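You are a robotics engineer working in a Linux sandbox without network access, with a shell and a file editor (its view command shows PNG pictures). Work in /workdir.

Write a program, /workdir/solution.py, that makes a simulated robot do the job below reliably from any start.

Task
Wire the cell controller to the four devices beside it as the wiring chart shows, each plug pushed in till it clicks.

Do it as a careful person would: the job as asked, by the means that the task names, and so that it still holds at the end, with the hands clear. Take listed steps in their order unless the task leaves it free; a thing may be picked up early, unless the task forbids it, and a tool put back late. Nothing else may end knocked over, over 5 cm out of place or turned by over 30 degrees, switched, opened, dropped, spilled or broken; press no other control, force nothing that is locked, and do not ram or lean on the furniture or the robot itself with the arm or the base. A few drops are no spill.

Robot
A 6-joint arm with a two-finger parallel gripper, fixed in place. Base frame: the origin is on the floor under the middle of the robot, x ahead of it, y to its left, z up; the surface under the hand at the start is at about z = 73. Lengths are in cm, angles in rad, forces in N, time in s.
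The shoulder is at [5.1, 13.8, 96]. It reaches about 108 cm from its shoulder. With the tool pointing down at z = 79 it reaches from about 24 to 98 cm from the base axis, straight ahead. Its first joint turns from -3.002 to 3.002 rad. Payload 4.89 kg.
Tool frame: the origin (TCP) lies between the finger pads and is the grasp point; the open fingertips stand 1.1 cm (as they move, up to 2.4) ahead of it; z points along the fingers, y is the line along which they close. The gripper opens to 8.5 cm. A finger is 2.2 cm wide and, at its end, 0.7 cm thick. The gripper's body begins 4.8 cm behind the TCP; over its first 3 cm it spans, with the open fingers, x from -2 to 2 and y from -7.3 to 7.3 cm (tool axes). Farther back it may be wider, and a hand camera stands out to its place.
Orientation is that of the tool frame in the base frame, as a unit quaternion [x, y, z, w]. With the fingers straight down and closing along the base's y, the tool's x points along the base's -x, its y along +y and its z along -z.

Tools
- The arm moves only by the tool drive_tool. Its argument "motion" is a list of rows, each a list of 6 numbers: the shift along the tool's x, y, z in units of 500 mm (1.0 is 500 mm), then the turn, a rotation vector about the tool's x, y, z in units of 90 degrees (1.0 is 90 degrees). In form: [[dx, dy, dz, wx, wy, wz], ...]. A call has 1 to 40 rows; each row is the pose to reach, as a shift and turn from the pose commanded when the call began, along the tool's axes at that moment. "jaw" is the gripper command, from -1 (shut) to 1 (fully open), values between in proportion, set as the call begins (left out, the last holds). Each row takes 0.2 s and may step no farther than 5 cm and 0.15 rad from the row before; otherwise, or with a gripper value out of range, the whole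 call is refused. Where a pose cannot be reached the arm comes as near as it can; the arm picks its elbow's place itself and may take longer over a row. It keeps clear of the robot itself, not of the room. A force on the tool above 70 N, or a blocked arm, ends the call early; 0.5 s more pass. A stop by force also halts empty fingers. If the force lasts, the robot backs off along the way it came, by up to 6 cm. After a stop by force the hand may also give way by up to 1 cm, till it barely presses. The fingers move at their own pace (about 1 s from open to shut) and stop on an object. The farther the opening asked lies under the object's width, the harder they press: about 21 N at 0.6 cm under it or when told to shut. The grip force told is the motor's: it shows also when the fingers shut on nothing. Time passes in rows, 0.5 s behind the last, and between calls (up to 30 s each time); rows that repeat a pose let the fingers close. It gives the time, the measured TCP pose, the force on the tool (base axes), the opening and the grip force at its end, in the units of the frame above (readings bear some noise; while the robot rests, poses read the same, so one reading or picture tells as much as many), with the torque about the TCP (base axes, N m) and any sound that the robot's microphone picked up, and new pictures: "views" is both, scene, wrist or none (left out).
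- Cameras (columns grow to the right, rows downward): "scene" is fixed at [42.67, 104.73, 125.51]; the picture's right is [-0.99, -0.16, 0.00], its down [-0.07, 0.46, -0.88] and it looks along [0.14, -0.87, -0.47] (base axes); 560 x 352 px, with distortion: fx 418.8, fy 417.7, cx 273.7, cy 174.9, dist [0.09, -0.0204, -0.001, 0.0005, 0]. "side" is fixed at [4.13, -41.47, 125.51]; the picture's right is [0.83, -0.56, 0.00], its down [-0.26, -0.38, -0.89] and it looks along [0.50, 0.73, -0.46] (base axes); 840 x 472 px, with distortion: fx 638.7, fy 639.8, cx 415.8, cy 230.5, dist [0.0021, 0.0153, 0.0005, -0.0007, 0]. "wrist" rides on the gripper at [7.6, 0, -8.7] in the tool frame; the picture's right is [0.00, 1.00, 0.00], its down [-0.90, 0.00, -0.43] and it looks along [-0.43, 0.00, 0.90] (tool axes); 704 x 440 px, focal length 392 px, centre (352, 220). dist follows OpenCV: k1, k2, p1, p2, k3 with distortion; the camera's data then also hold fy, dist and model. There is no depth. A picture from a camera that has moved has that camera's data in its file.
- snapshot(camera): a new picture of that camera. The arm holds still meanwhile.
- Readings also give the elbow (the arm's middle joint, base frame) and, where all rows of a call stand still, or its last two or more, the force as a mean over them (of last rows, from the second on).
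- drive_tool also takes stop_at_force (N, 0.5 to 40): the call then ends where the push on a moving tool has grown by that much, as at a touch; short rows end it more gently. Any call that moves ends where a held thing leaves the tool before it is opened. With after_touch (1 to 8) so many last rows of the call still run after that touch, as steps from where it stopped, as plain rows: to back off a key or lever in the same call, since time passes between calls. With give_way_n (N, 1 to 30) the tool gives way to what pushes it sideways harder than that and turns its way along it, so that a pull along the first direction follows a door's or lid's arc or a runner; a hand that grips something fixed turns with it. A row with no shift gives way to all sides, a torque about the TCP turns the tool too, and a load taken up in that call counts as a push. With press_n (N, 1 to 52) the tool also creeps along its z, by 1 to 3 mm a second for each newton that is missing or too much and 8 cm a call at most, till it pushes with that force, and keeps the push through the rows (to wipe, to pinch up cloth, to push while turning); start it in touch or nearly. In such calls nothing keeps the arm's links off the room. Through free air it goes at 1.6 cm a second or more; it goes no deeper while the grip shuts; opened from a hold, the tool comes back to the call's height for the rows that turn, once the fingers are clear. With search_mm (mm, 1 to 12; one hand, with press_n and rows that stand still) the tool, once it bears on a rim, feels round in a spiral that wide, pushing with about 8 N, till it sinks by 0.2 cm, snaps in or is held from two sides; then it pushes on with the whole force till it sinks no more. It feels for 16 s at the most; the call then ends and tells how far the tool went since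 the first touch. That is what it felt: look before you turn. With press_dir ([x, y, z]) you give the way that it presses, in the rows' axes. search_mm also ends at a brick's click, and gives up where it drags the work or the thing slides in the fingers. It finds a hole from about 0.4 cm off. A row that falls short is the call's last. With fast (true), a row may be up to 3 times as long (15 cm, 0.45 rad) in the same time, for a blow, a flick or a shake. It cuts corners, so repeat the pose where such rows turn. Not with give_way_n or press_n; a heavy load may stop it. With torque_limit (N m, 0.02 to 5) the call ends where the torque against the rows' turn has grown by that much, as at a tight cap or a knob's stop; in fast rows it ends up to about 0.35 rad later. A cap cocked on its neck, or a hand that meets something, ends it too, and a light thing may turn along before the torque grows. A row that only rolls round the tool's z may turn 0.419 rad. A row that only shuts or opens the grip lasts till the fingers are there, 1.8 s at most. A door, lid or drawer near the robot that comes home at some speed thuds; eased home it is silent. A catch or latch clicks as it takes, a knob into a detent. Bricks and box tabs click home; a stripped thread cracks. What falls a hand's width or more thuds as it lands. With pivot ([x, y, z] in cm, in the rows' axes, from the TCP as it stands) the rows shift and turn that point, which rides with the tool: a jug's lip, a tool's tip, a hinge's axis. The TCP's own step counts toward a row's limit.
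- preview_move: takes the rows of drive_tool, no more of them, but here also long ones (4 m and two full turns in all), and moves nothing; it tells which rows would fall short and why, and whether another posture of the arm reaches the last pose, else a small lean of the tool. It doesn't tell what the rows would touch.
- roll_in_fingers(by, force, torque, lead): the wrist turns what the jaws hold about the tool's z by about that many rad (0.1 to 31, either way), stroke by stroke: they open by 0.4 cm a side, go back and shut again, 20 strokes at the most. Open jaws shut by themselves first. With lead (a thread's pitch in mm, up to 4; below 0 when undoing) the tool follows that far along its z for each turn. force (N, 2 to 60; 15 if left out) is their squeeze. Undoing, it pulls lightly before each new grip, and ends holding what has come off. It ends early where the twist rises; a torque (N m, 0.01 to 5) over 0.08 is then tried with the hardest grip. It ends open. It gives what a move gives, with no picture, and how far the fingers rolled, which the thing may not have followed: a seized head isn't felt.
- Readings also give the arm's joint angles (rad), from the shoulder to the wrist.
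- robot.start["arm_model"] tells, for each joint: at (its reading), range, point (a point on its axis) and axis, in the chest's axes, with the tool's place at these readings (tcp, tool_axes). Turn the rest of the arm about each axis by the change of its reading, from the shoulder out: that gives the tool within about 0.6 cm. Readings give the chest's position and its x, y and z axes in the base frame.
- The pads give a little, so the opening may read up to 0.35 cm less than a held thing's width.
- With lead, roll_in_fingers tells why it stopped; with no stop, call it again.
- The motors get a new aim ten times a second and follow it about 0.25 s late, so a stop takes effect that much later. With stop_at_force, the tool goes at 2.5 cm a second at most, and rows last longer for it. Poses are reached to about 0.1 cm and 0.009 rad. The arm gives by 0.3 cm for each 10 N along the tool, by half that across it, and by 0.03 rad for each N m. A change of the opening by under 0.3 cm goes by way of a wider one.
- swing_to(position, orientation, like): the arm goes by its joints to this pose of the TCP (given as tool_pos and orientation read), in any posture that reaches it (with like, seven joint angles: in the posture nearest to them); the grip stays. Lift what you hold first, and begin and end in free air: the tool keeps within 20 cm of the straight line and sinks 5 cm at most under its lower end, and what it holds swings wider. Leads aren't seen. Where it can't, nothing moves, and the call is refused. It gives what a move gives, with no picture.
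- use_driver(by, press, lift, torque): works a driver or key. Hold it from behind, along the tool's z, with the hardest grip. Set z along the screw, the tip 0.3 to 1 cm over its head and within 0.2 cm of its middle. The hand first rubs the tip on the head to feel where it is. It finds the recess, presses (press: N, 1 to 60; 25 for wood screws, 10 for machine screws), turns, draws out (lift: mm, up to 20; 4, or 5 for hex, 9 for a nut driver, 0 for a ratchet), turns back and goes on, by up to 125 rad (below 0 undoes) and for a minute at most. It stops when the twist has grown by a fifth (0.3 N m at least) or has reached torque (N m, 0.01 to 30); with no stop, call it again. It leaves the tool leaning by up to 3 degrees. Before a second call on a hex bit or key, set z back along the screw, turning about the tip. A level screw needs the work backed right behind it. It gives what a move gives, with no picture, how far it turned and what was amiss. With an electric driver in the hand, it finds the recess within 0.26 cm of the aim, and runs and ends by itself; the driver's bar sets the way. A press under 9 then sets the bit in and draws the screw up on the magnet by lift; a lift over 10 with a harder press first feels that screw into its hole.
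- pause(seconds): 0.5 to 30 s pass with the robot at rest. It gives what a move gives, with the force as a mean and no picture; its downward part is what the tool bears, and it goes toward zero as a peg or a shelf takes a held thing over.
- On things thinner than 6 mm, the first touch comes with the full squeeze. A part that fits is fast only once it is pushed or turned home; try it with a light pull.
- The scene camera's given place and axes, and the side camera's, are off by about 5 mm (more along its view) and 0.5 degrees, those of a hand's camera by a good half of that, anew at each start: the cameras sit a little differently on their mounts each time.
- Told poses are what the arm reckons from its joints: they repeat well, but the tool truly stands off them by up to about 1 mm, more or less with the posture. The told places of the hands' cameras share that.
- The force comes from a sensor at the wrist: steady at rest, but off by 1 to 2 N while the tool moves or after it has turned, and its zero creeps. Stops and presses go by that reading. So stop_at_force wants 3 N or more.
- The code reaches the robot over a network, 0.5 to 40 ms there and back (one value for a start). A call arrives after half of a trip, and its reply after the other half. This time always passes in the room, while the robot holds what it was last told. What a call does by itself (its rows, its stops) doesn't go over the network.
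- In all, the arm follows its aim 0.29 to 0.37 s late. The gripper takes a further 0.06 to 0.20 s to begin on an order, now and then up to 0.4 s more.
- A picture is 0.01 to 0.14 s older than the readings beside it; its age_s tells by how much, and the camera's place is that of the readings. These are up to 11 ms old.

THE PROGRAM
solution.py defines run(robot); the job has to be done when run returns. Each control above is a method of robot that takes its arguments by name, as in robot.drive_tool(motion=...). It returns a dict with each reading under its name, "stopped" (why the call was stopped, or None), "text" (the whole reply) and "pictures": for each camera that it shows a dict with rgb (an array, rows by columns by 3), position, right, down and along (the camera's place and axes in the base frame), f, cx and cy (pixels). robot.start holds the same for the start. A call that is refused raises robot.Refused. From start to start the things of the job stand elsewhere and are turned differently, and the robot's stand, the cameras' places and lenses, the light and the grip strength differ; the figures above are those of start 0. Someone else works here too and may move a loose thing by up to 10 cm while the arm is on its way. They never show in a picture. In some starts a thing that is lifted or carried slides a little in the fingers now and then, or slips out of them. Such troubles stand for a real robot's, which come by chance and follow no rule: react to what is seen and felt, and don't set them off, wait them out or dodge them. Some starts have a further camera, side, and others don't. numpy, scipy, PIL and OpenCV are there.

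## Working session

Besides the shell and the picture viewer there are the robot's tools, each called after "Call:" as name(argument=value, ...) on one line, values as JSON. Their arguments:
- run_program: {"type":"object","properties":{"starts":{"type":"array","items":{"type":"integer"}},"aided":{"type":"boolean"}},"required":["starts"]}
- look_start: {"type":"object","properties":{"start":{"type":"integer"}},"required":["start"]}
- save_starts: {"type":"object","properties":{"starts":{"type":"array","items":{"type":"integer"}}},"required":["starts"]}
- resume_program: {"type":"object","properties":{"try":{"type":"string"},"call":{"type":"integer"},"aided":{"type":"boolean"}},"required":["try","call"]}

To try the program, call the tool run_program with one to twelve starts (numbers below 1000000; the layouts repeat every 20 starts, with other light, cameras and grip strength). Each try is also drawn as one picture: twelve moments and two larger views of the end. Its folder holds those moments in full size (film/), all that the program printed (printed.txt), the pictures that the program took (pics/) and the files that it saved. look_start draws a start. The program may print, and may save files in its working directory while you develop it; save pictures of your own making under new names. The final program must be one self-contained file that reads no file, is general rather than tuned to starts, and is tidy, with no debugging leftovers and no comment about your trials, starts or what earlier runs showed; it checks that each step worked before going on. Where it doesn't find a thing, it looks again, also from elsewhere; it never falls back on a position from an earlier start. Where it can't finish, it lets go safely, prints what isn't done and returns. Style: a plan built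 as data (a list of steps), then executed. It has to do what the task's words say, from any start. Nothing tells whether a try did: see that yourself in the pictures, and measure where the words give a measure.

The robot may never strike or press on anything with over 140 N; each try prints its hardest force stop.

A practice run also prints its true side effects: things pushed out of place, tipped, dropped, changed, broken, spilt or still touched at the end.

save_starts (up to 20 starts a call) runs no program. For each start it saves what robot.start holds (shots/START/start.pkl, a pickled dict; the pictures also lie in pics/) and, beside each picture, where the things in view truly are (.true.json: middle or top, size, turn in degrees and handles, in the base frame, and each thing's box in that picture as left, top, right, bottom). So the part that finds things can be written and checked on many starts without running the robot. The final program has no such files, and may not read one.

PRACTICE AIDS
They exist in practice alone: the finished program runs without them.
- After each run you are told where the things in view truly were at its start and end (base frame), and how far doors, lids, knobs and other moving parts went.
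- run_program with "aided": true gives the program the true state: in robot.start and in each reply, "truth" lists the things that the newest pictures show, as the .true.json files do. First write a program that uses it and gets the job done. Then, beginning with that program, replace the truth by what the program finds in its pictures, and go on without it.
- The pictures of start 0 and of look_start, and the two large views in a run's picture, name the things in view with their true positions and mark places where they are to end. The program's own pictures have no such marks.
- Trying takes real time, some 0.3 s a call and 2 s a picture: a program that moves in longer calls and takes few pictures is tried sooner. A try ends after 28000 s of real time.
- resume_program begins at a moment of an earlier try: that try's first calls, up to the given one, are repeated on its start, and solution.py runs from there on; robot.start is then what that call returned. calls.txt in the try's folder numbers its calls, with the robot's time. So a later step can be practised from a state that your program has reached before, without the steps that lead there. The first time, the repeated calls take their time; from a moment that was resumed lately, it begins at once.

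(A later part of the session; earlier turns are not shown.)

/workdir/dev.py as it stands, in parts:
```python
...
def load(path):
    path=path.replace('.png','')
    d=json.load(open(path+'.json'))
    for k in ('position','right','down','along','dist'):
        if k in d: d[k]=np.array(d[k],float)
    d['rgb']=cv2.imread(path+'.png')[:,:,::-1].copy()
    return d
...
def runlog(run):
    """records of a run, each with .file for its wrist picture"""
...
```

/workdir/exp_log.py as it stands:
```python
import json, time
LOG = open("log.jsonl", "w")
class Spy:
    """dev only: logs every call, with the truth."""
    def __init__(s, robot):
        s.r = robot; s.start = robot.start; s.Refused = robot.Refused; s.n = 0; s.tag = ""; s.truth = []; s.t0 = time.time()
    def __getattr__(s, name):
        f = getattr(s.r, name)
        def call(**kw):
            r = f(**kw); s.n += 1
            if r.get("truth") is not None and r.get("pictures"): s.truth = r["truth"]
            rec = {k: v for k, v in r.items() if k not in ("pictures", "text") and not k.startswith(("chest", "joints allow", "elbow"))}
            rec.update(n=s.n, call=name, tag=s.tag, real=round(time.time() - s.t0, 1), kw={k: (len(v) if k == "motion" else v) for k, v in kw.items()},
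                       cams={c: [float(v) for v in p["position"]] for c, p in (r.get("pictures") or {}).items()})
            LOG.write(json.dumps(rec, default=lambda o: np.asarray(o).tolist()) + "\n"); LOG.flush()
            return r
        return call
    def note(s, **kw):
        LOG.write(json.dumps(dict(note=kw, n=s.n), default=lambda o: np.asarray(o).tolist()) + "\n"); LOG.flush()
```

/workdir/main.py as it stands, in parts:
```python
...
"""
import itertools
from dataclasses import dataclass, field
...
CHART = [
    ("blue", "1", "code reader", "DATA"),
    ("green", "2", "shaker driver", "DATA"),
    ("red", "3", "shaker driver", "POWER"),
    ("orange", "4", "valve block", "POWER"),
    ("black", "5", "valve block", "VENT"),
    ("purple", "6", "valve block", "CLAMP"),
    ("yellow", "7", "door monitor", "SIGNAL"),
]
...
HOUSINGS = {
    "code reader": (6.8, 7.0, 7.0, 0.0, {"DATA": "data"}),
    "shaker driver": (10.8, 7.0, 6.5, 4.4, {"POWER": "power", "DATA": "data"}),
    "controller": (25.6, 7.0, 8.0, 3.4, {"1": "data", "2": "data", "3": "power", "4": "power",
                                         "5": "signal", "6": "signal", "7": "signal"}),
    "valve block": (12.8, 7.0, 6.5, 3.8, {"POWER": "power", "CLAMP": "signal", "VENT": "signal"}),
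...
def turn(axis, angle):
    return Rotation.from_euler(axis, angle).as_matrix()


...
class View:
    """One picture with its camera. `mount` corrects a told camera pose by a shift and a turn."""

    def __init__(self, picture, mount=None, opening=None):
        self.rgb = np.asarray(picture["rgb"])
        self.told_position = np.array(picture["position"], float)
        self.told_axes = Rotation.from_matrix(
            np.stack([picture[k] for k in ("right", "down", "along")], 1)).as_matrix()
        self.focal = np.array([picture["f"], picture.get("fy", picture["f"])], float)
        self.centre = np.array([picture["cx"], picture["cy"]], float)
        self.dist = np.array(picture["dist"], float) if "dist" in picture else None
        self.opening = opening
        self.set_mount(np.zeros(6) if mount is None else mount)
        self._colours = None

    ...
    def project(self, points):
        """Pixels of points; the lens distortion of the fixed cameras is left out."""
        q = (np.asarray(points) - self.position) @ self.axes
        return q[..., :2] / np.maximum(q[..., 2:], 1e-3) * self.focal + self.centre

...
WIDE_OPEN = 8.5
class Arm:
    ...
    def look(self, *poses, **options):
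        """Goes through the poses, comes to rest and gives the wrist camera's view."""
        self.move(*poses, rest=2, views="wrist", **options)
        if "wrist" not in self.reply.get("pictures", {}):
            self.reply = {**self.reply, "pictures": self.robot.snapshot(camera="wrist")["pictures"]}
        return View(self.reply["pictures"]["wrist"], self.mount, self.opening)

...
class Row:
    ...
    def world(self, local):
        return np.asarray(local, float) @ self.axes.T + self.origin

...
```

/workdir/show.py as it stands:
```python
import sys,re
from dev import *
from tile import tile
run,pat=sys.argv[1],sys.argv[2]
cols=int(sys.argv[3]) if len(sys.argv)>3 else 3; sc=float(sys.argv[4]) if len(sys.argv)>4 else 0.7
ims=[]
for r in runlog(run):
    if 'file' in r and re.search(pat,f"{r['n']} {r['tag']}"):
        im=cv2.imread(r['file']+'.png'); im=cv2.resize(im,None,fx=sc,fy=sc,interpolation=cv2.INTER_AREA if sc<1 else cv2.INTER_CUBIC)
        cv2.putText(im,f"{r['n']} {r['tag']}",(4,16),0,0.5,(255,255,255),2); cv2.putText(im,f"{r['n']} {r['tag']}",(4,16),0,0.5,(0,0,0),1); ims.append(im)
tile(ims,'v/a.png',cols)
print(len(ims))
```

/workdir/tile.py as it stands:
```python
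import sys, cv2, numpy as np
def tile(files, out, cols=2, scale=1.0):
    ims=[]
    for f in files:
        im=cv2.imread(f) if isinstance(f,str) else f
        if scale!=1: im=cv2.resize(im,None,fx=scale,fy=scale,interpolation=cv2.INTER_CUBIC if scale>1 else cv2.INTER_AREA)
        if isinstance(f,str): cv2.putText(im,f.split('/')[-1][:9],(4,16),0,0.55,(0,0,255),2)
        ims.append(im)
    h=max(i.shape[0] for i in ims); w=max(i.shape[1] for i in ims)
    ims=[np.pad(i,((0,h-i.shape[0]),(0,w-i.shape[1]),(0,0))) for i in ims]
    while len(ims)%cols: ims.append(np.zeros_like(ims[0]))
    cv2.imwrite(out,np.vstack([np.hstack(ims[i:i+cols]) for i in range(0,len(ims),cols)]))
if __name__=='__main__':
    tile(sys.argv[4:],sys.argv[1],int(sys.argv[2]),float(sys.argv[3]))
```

View /workdir/v/a.png

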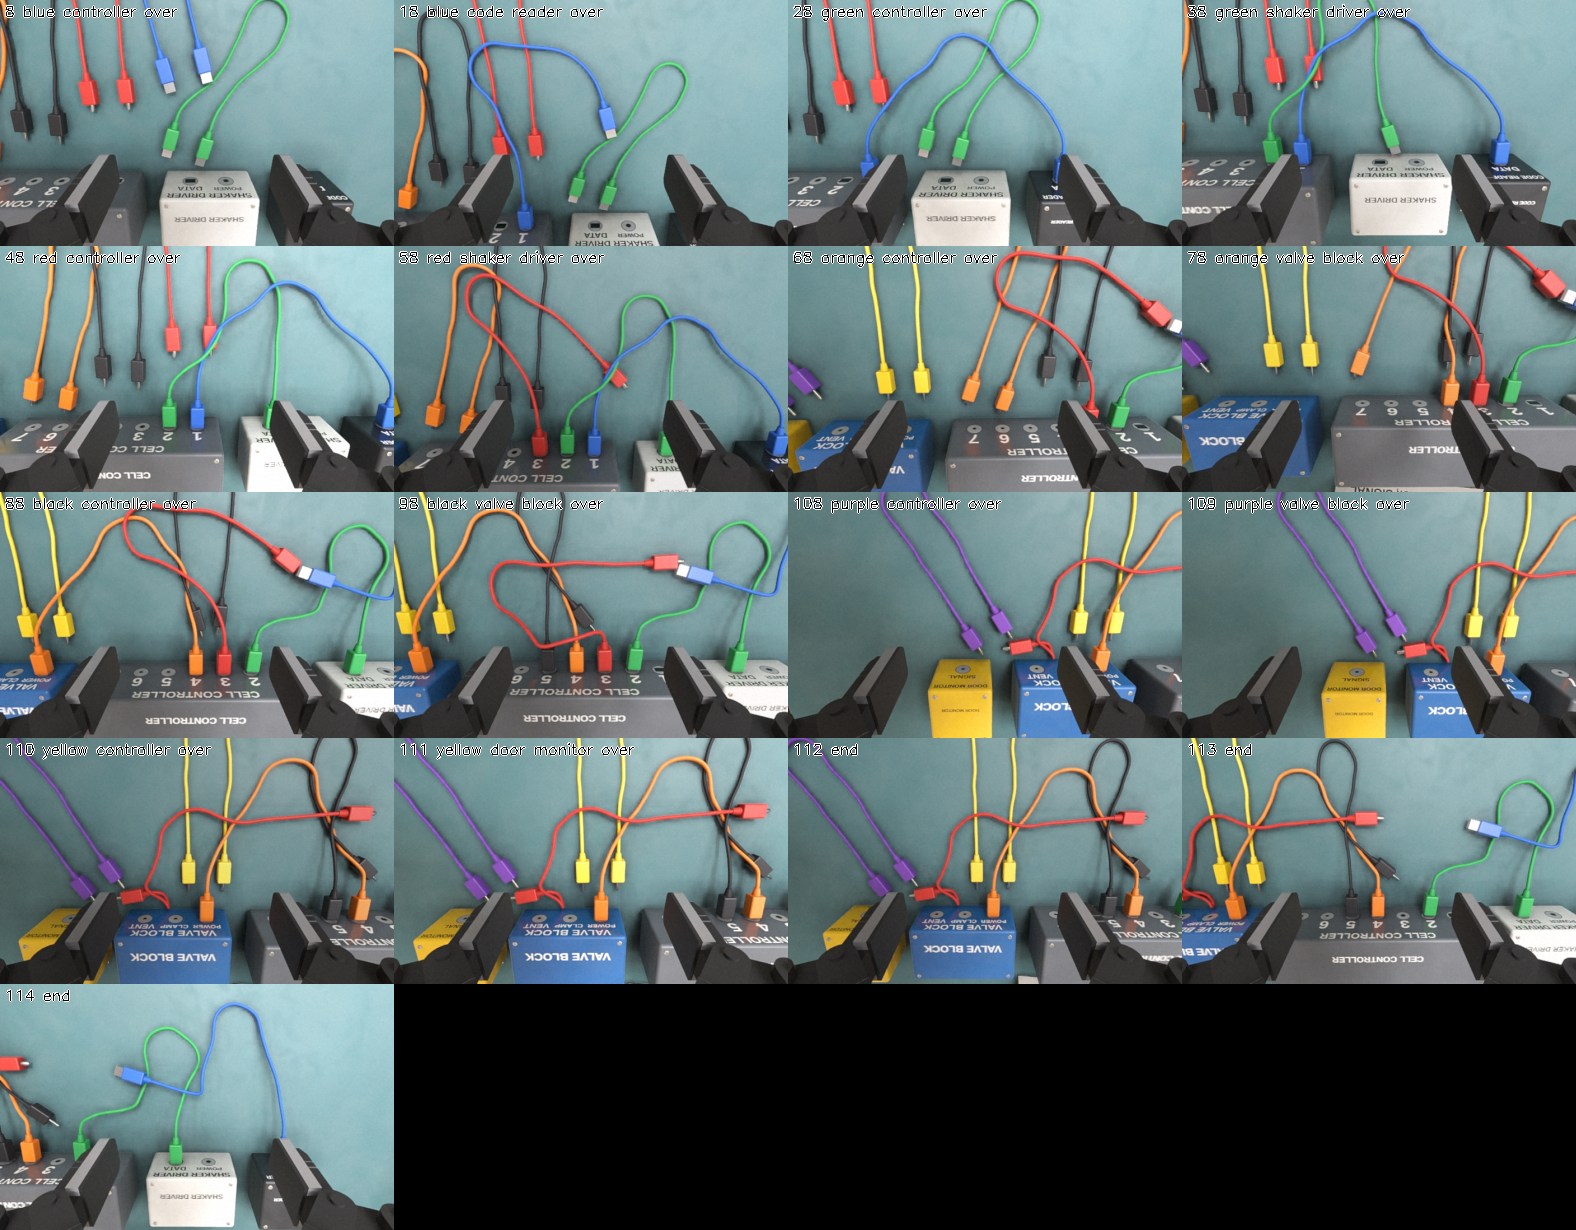

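View /workdir/start0/pics/000_side.png

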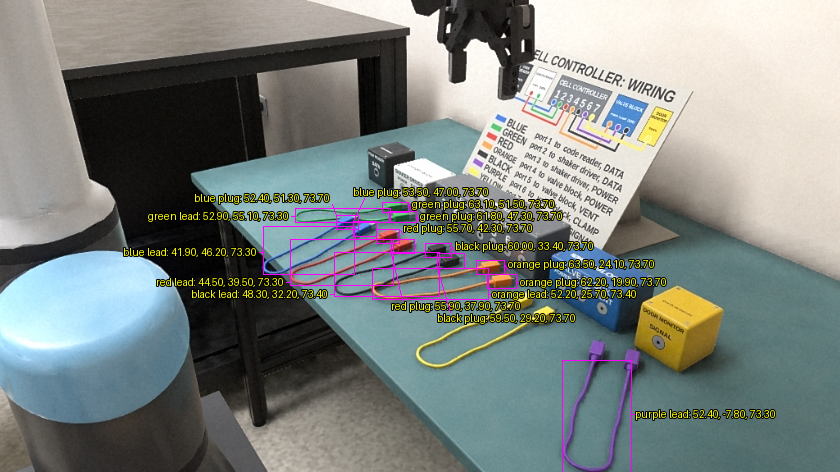

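```bash
cd /workdir && ls runs && python - <<'E'
import json,glob
for s in range(0,20,3):
    d=json.load(open(glob.glob(f'shots/{s}/pics/*wrist.json')[0])); print(s,{k:d[k] for k in d if k not in('right','down','along')})
E
python show.py 006_start4 "black.*(over|pre|shut|held|front)" 3 0.75
```

```text
002_start0
003_start0
004_start0
005_start0
005_start1
005_start13
005_start18
005_start19
005_start5
006_start0
006_start1
006_start15
006_start4
007_start0
007_start9
0 {'position': [45.76, 16.58, 115.24], 'f': 392.5, 'cx': 352.0, 'cy': 220.0, 'age_s': 0.033}
3 {'position': [22.55, 53.39, 109.38], 'f': 392.5, 'cx': 352.0, 'cy': 220.0, 'age_s': 0.028}
6 {'position': [40.41, -6.83, 110.48], 'f': 392.5, 'cx': 352.0, 'cy': 220.0, 'age_s': 0.03}
9 {'position': [41.32, 30.7, 118.1], 'f': 392.5, 'cx': 352.0, 'cy': 220.0, 'age_s': 0.017}
12 {'position': [31.6, 29.36, 110.58], 'f': 392.5, 'cx': 352.0, 'cy': 220.0, 'age_s': 0.073}
15 {'position': [16.88, 52.54, 117.96], 'f': 392.5, 'cx': 352.0, 'cy': 220.0, 'age_s': 0.027}
18 {'position': [16.03, 46.84, 111.46], 'f': 392.5, 'cx': 352.0, 'cy': 220.0, 'age_s': 0.035}
10
```

View /workdir/v/a.png

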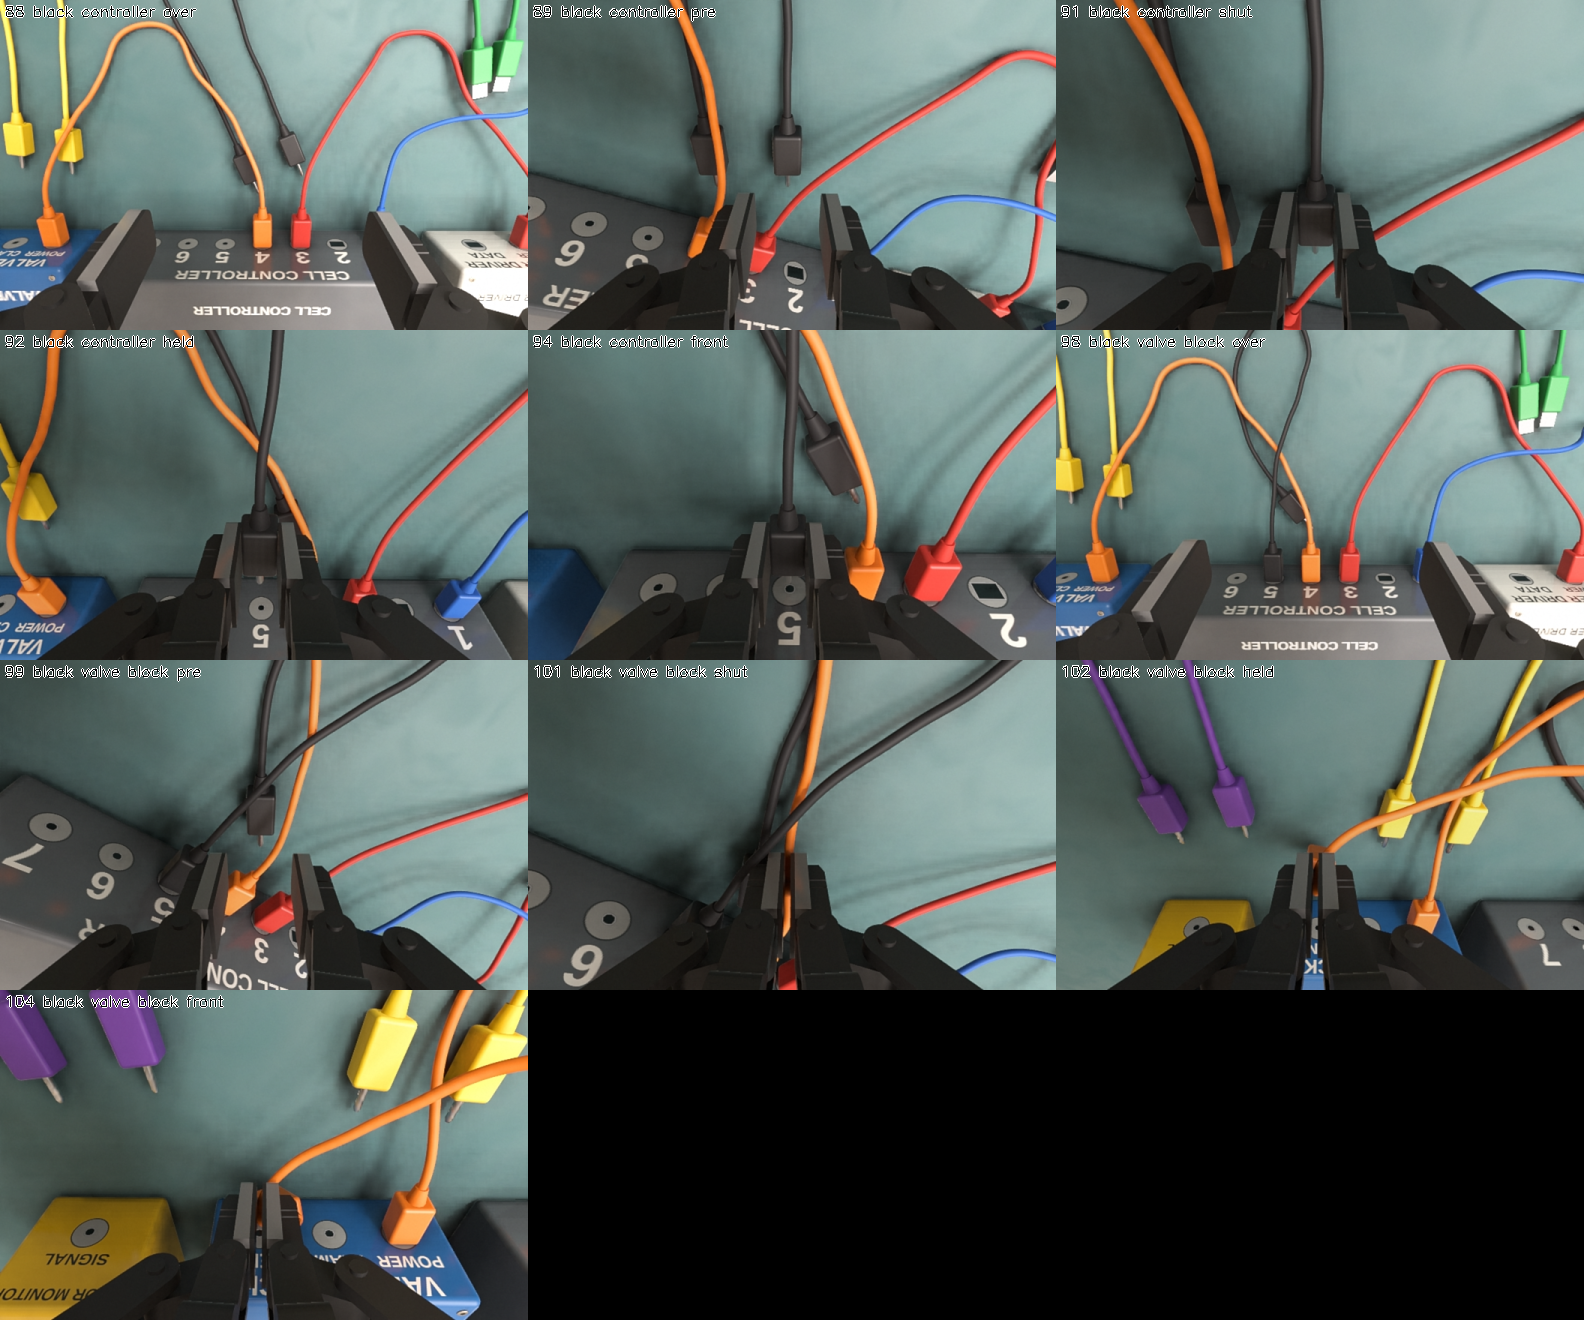

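```bash
cd /workdir && cat > t_teal.py <<'E'
from dev import *
from tile import tile
ims=[]
for run,n in (('006_start4',89),('006_start0',68),('006_start1',89),('006_start15',89),('005_start19',None),('005_start18',None)):
    R=[r for r in runlog(run) if 'file' in r] if n else None
    f=[r for r in R if r['n']>=n][0]['file'] if n else sorted(glob.glob(f'runs/{run}/pics/*_wrist.png'))[1]
    c=load(f); rgb=cv2.GaussianBlur(c['rgb'].astype(np.float32),(0,0),0.7)
    t=(rgb[...,1]+rgb[...,2]-2*rgb[...,0])/2/(rgb.mean(-1)+4)
    print(run,np.percentile(t[:200],[5,25,50,75,95]).round(2), np.median(rgb[:200].reshape(-1,3),0))
    ims+= [c['rgb'][:,:,::-1].copy(), cv2.applyColorMap(np.clip((t+0.15)/0.6*255,0,255).astype(np.uint8),cv2.COLORMAP_JET)]
tile([cv2.resize(i,None,fx=.62,fy=.62,interpolation=cv2.INTER_AREA) for i in ims],'v/a.png',4)
E
python t_teal.py
```

```text
006_start4 [-0.26  0.14  0.16  0.18  0.2 ] [118.890564 138.4762   133.41104 ]
006_start0 [-0.61  0.17  0.21  0.24  0.27] [126.025055 155.1653   154.42006 ]
006_start1 [-0.72  0.15  0.17  0.19  0.23] [72.53789 85.04664 75.23301]
006_start15 [-1.28  0.04  0.17  0.2   0.53] [67.94998 79.42938 68.45723]
005_start19 [-0.43  0.19  0.22  0.24  0.26] [ 99.11937 121.92848 117.72336]
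005_start18 [-0.54  0.18  0.2   0.22  0.25] [103.97887  126.25119  122.558014]
```

View /workdir/v/a.png

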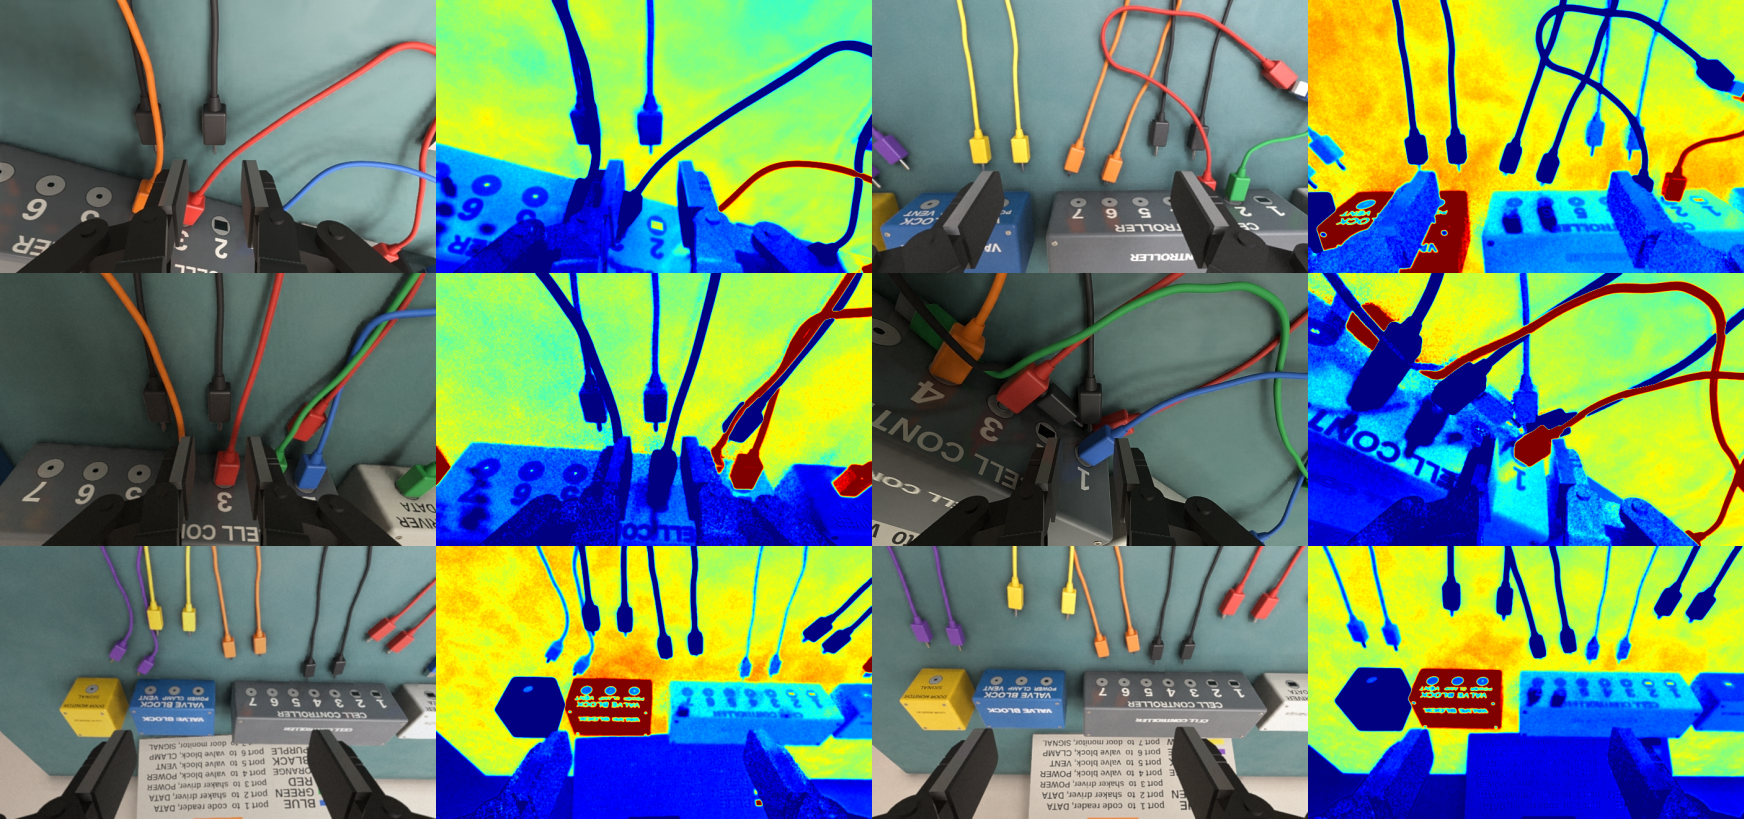

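```bash
cd /workdir && cat > t_chroma.py <<'E'
from dev import *
from tile import tile
ims=[]
for run in ('006_start0','006_start1','006_start4','006_start15','005_start19','005_start18','005_start13','005_start5'):
    fs=sorted(glob.glob(f'runs/{run}/pics/*_wrist.png'))
    fs=fs[1:3]+(fs[8:40:5] if run<'006' and 0 else fs[8:40:5] if run>'006' else [])
    im=np.full((400,400,3),255,np.uint8); 
    for f in fs:
        c=load(f); rgb=cv2.GaussianBlur(c['rgb'].astype(np.float32),(0,0),0.7)[:150 if run<'006' else 230]
        L=np.log(rgb+4); uv=np.stack([L[...,0]-L[...,1],L[...,2]-L[...,1]],-1)
        m=np.median(uv.reshape(-1,2),0); uv=uv-m
        g=np.abs(cv2.Laplacian(uv[...,0],-1,ksize=3))+np.hypot(cv2.Sobel(uv[...,0],-1,1,0),cv2.Sobel(uv[...,0],-1,0,1))/2
        ok=g<.25
        p=np.clip((uv[ok]*130+[150,200]).astype(int),0,399); im[p[:,1],p[:,0]]=c['rgb'][:len(rgb)][ok][:,::-1]
    for k in np.arange(-1,2,.5): cv2.line(im,(int(150+130*k),0),(int(150+130*k),399),(200,200,200)); cv2.line(im,(0,int(200+130*k)),(399,int(200+130*k)),(200,200,200))
    cv2.putText(im,run+str(m.round(2)),(4,16),0,.5,0); ims.append(im)
tile(ims,'v/a.png',4)
E
python t_chroma.py
```

```text
(no output)
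```

View /workdir/v/a.png

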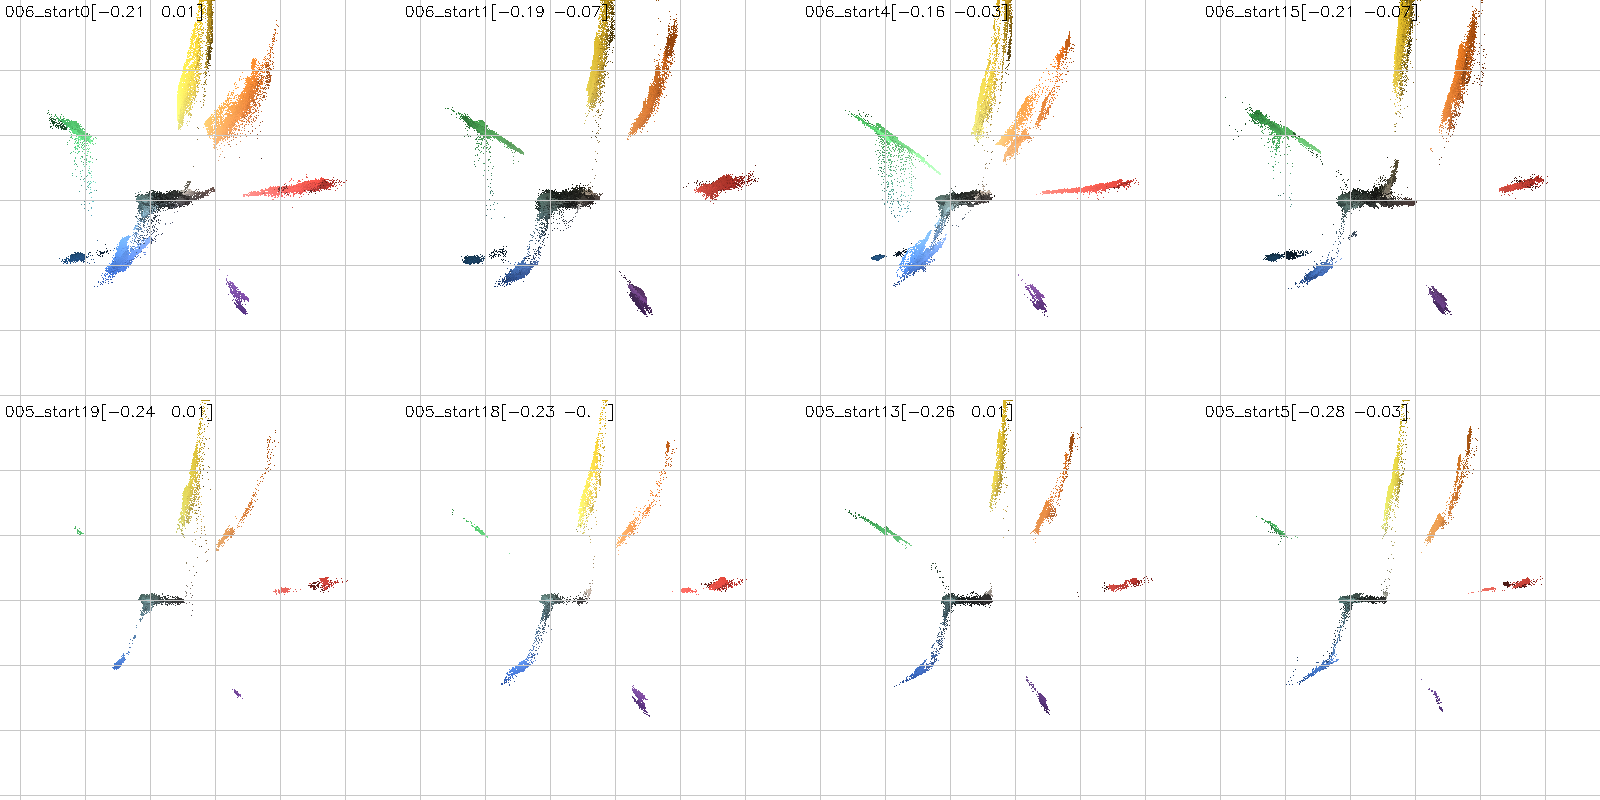

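```bash
cd /workdir && cat > src/30_sight.py <<'E'
# ---------------------------------------------------------------- what each pixel shows

LEADS = [lead for lead, *_ in CHART]
UNKNOWN, TABLE = len(LEADS), len(LEADS) + 1

# log(red / green) and log(blue / green), less the table's, from sheen to shade.
CHROMA = {
    "blue": [(-0.05, 0.38), (-0.4, 0.65)],
    "green": [(-0.18, -0.3), (-0.8, -0.7)],
    "red": [(0.75, -0.05), (1.6, -0.15)],
    "orange": [(0.55, -0.42), (0.85, -0.8), (1.0, -1.5)],
    "black": [(0.25, 0.0), (0.36, 0.0)],
    "purple": [(0.55, 0.55), (0.8, 0.9)],
    "yellow": [(0.25, -0.55), (0.42, -1.6)],
}
CORNERS = np.array(list(itertools.product((-1.0, 1.0), repeat=3)))


def box(low, high):
    return (np.add(low, high) + CORNERS * np.subtract(high, low)) / 2


def fingertip(opening):
    """How far the fingertips stand ahead of the TCP."""
    return np.interp(opening, [0, 2, 3.2, 5.5, WIDE_OPEN], [2.4, 2.4, 2.31, 1.95, 1.07])


def finger_boxes(opening):
    """Pad, finger and linkage of one side as (low, high) in the tool frame; the other side mirrors it."""
    y, z = opening / 2, fingertip(opening)
    return [((-1.1, y, z - 3.8), (1.1, y + 0.75, z)),
            ((-0.9, y + 0.5, z - 3.8), (0.9, y + 1.45, z - 1.3)),
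            ((-2.0, y, z - 9.0), (2.0, y + 4.2, z - 4.3)),
            ((-1.4, y, z - 5.0), (1.4, y + 2.2, z - 3.4))]


def housing_box(row, housing):
    width, depth, height = HOUSINGS[housing][:3]
    return (0, row.offsets[housing] - width / 2, 0), (depth, row.offsets[housing] + width / 2, height)


def outline(view, solids, margin=0):
    """The mask of convex solids, each given by its corners."""
    mask = np.zeros(view.rgb.shape[:2], np.uint8)
    for corners in solids:
        corners = corners[view.depth(corners) > 0.5]
        if len(corners) > 2:
            cv2.fillConvexPoly(mask, cv2.convexHull(np.round(view.project(corners)).astype(np.int32)), 1)
    return grow(mask, margin)


def grow(mask, pixels):
    disc = cv2.getStructuringElement(cv2.MORPH_ELLIPSE, (2 * pixels + 1,) * 2)
    return cv2.dilate(mask.astype(np.uint8), disc) > 0


def gripper_outline(view, margin):
    position, axes, opening = view.tool
    return outline(view, [box(*b) * [1, side, 1] @ axes.T + position
                          for b in finger_boxes(opening) for side in (-1, 1)], margin)


@functools.cache
def chroma_table():
    """The nearest of the leads' colours and the table's, for chroma from -2 to 2 in steps of 0.01."""
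    grid = np.stack(np.meshgrid(*[np.linspace(-2, 2, 401)] * 2, indexing="ij"), -1)
    distances = [np.min([np.linalg.norm(grid - p, axis=-1) for a, b in itertools.pairwise(CHROMA[lead])
                         for p in np.linspace(a, b, 12)], 0) for lead in LEADS]
    return np.argmin(distances + [np.full(grid.shape[:2], 9.0), np.linalg.norm(grid, axis=-1)], 0).astype(np.uint8)


def label_pixels(view, row):
    """For each pixel of a wrist picture the lead it shows, TABLE or UNKNOWN."""
    rgb = np.log(cv2.GaussianBlur(view.rgb.astype(np.float32), (0, 0), 0.7) + 4)
    chroma = rgb[..., [0, 2]] - rgb[..., [1]]
    fingers = gripper_outline(view, 5)
    housings = outline(view, [row.world(box(*housing_box(row, h))) for h in HOUSINGS], 2)
    open_view = ~fingers & ~housings
    table = np.array([-0.22, -0.02])
    for radius in (0.2, 0.12, 0.08):
        near = open_view & (np.linalg.norm(chroma - table, axis=-1) < radius)
        table = np.median(chroma[near], 0) if near.any() else table
    index = np.clip(np.round((chroma - table + 2) * 100), 0, 400).astype(int)
    labels = chroma_table()[index[..., 0], index[..., 1]]
    black = labels == LEADS.index("black")
    fringe = grow((labels < UNKNOWN) & ~black, 2)
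    metal = rgb[..., 1] > (np.percentile(rgb[near, 1], 60) if near.any() else 9)
    labels[black & (fringe | metal)] = UNKNOWN
    labels[fingers | (housings & np.isin(labels, [TABLE, LEADS.index("black")]))] = UNKNOWN
    for housing, lead in (("valve block", "blue"), ("door monitor", "yellow")):
        alike = outline(view, [row.world(box(*housing_box(row, housing)))], 4)
        labels[alike & (labels == LEADS.index(lead))] = UNKNOWN
    return labels


E
sed -i 's/^import itertools/import functools\nimport itertools/' src/00_head.py
python - <<'E'
import re
s=open('/workdir/src/10_view.py').read()
s=s.replace('''`mount` corrects a told camera pose by a shift and a turn."""

    def __init__(self, picture, mount=None, opening=None):''','''`mount` corrects a told camera pose by a shift and a turn;
    `tool` is the position, axes and opening of the hand that carries the camera."""

    def __init__(self, picture, mount=None, tool=None):''').replace("self.opening = opening","self.tool = tool")
open('/workdir/src/10_view.py','w').write(s)
s=open('/workdir/src/15_arm.py').read()
s=s.replace('self.mount, self.opening)','self.mount, (self.position, self.axes, self.opening))')
open('/workdir/src/15_arm.py','w').write(s)
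E
./build.sh exp_log.py exp_cap.py; python --version
cat > devv.py <<'E'
from dev import *
from tile import tile
import main as M
from scipy.spatial.transform import Rotation as Rot
class Run:
    def __init__(s,name):
        s.recs=runlog(name); n=[r for r in s.recs if 'note' in r and 'row' in r['note']][0]['note']
        s.row=M.Row(np.array(n['row'][0]),n['row'][1],n['row'][2]); s.mount=np.array(n['mount'])
        s.pics=[r for r in s.recs if 'file' in r]
    def view(s,r):
        if isinstance(r,int): r=[q for q in s.pics if q['n']>=r][0]
        if 'tool_pos' not in r: r={**[q for q in s.recs if 'tool_pos' in q and q['n']<=r['n']][-1],**r}
        v=M.View(load(r['file']),s.mount,(np.array(r['tool_pos']),Rot.from_quat(r['orientation']).as_matrix(),r['grip_width']))
        v.rec=r; v.labels=M.label_pixels(v,s.row); return v
PAL=np.array([(255,120,40),(40,220,40),(30,30,255),(20,140,255),(0,0,0),(200,40,150),(30,240,255),(128,128,128),(255,255,255)],np.uint8)
def bgr(v): return v.rgb[:,:,::-1].copy()
E
cat > t_lab.py <<'E'
from devv import *
ims=[]
for run,n in (('006_start4',88),('006_start4',89),('006_start4',92),('006_start1',89),('006_start15',88),('006_start0',110)):
    R=Run(run); v=R.view(n); im=bgr(v)
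    m=M.gripper_outline(v,0).astype(np.uint8); cv2.drawContours(im,cv2.findContours(m,cv2.RETR_LIST,cv2.CHAIN_APPROX_NONE)[0],-1,(0,255,255),1)
    ims+=[im,PAL[v.labels]]
tile([cv2.resize(i,None,fx=.66,fy=.66,interpolation=cv2.INTER_AREA) for i in ims],'v/a.png',4)
E
time python t_lab.py
```

```text
Python 3.13.15
real	0m2.104s
user	0m1.481s
sys	0m0.311s
```

View /workdir/v/a.png

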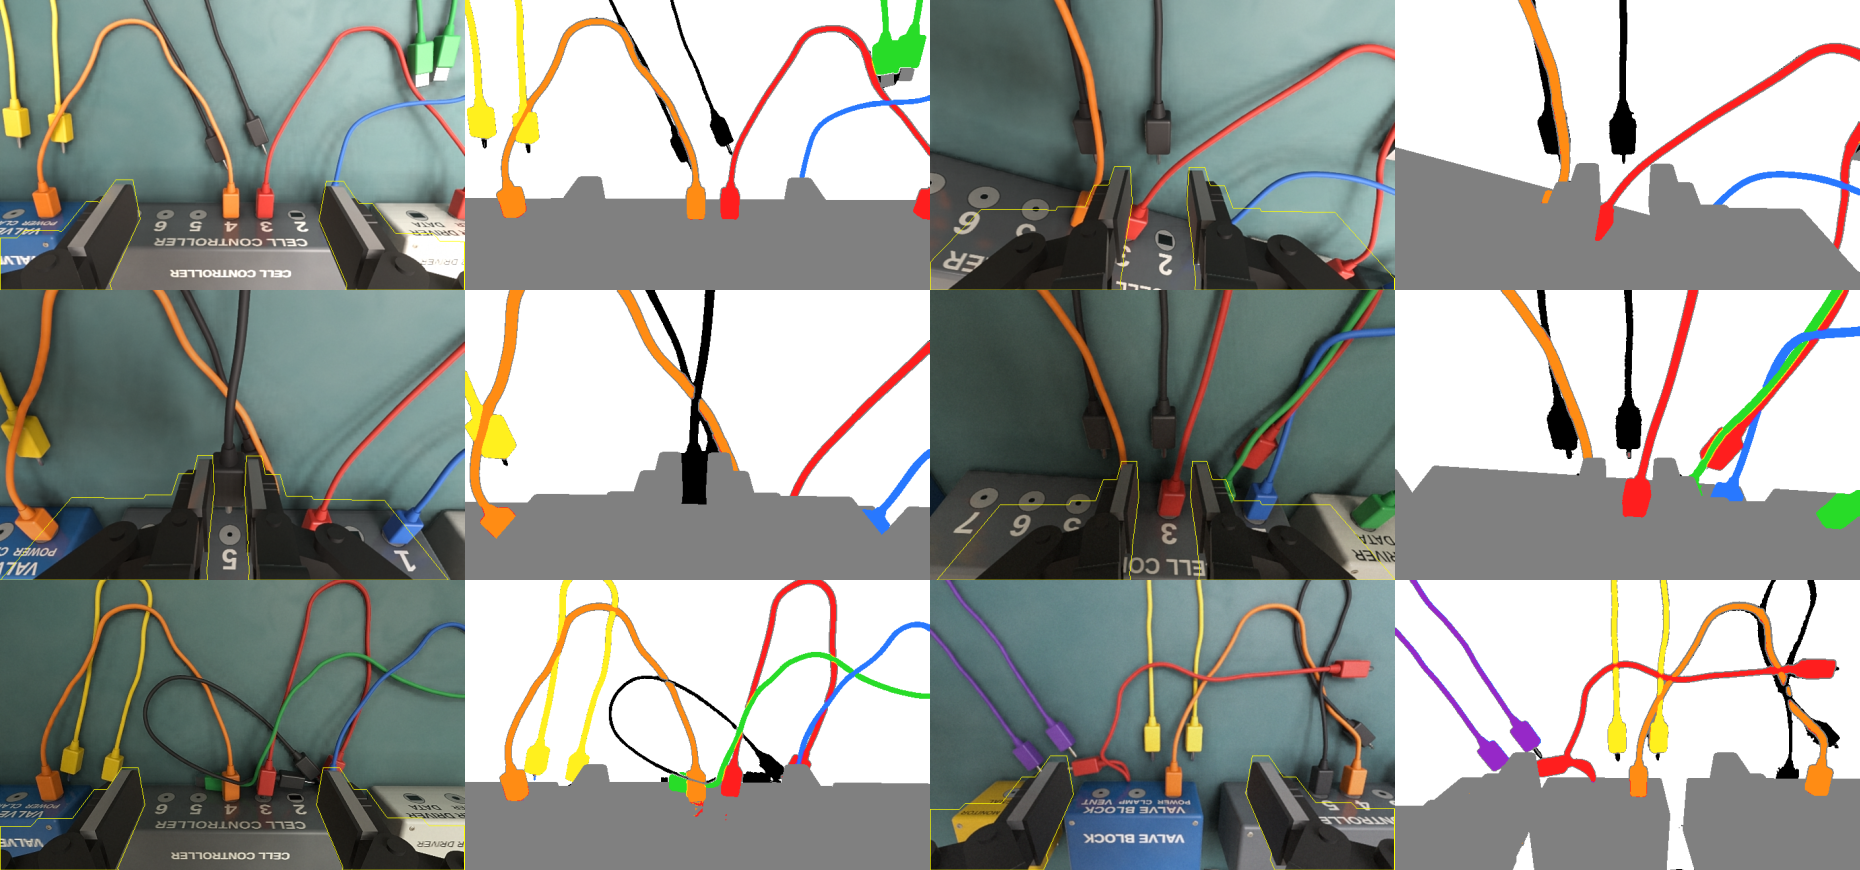

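```bash
cd /workdir && cat > t_px.py <<'E'
from devv import *
R=Run('006_start4'); v=R.view(88)
L=np.log(cv2.GaussianBlur(v.rgb.astype(np.float32),(0,0),.7)+4); c=L[...,[0,2]]-L[...,[1]]; t=np.median(c[:200].reshape(-1,2),0)
for x in range(612,700,3): print(x,v.rgb[85,x],(c[85,x]-t).round(2),v.labels[85,x])
cv2.imwrite('v/a.png',np.hstack([cv2.resize(i[20:160,580:704],None,fx=4,fy=4,interpolation=cv2.INTER_NEAREST) for i in (bgr(v),PAL[v.labels])]))
E
python t_px.py
```

```text
612 [149  63  55] [ 0.91 -0.08] 2
615 [45 43 39] [ 0.23 -0.09] 7
618 [46 67 41] [-0.18 -0.41] 1
621 [41 71 39] [-0.34 -0.53] 1
624 [50 84 47] [-0.33 -0.53] 1
627 [50 90 46] [-0.4  -0.61] 1
630 [ 80 167  88] [-0.53 -0.58] 1
633 [176 255 184] [-0.23 -0.32] 1
636 [178 255 184] [-0.19 -0.29] 1
639 [178 254 183] [-0.19 -0.29] 1
642 [178 255 184] [-0.19 -0.29] 1
645 [178 255 184] [-0.19 -0.29] 1
648 [177 255 183] [-0.19 -0.29] 1
651 [176 254 182] [-0.2 -0.3] 1
654 [169 255 179] [-0.25 -0.32] 1
657 [ 9 62 14] [-0.89 -0.85] 1
660 [29 72 34] [-0.67 -0.68] 1
663 [29 88 36] [-0.81 -0.76] 1
666 [ 94 194 109] [-0.51 -0.52] 1
669 [176 255 184] [-0.2 -0.3] 1
672 [174 254 182] [-0.21 -0.3 ] 1
675 [177 255 184] [-0.2 -0.3] 1
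678 [175 254 181] [-0.2 -0.3] 1
681 [175 255 183] [-0.21 -0.3 ] 1
684 [174 255 181] [-0.21 -0.31] 1
687 [173 255 182] [-0.22 -0.31] 1
690 [156 236 173] [-0.22 -0.26] 1
693 [164 193 186] [-0.   -0.02] 8
696 [169 195 190] [0.02 0.  ] 8
699 [172 200 194] [ 0.02 -0.  ] 8
```

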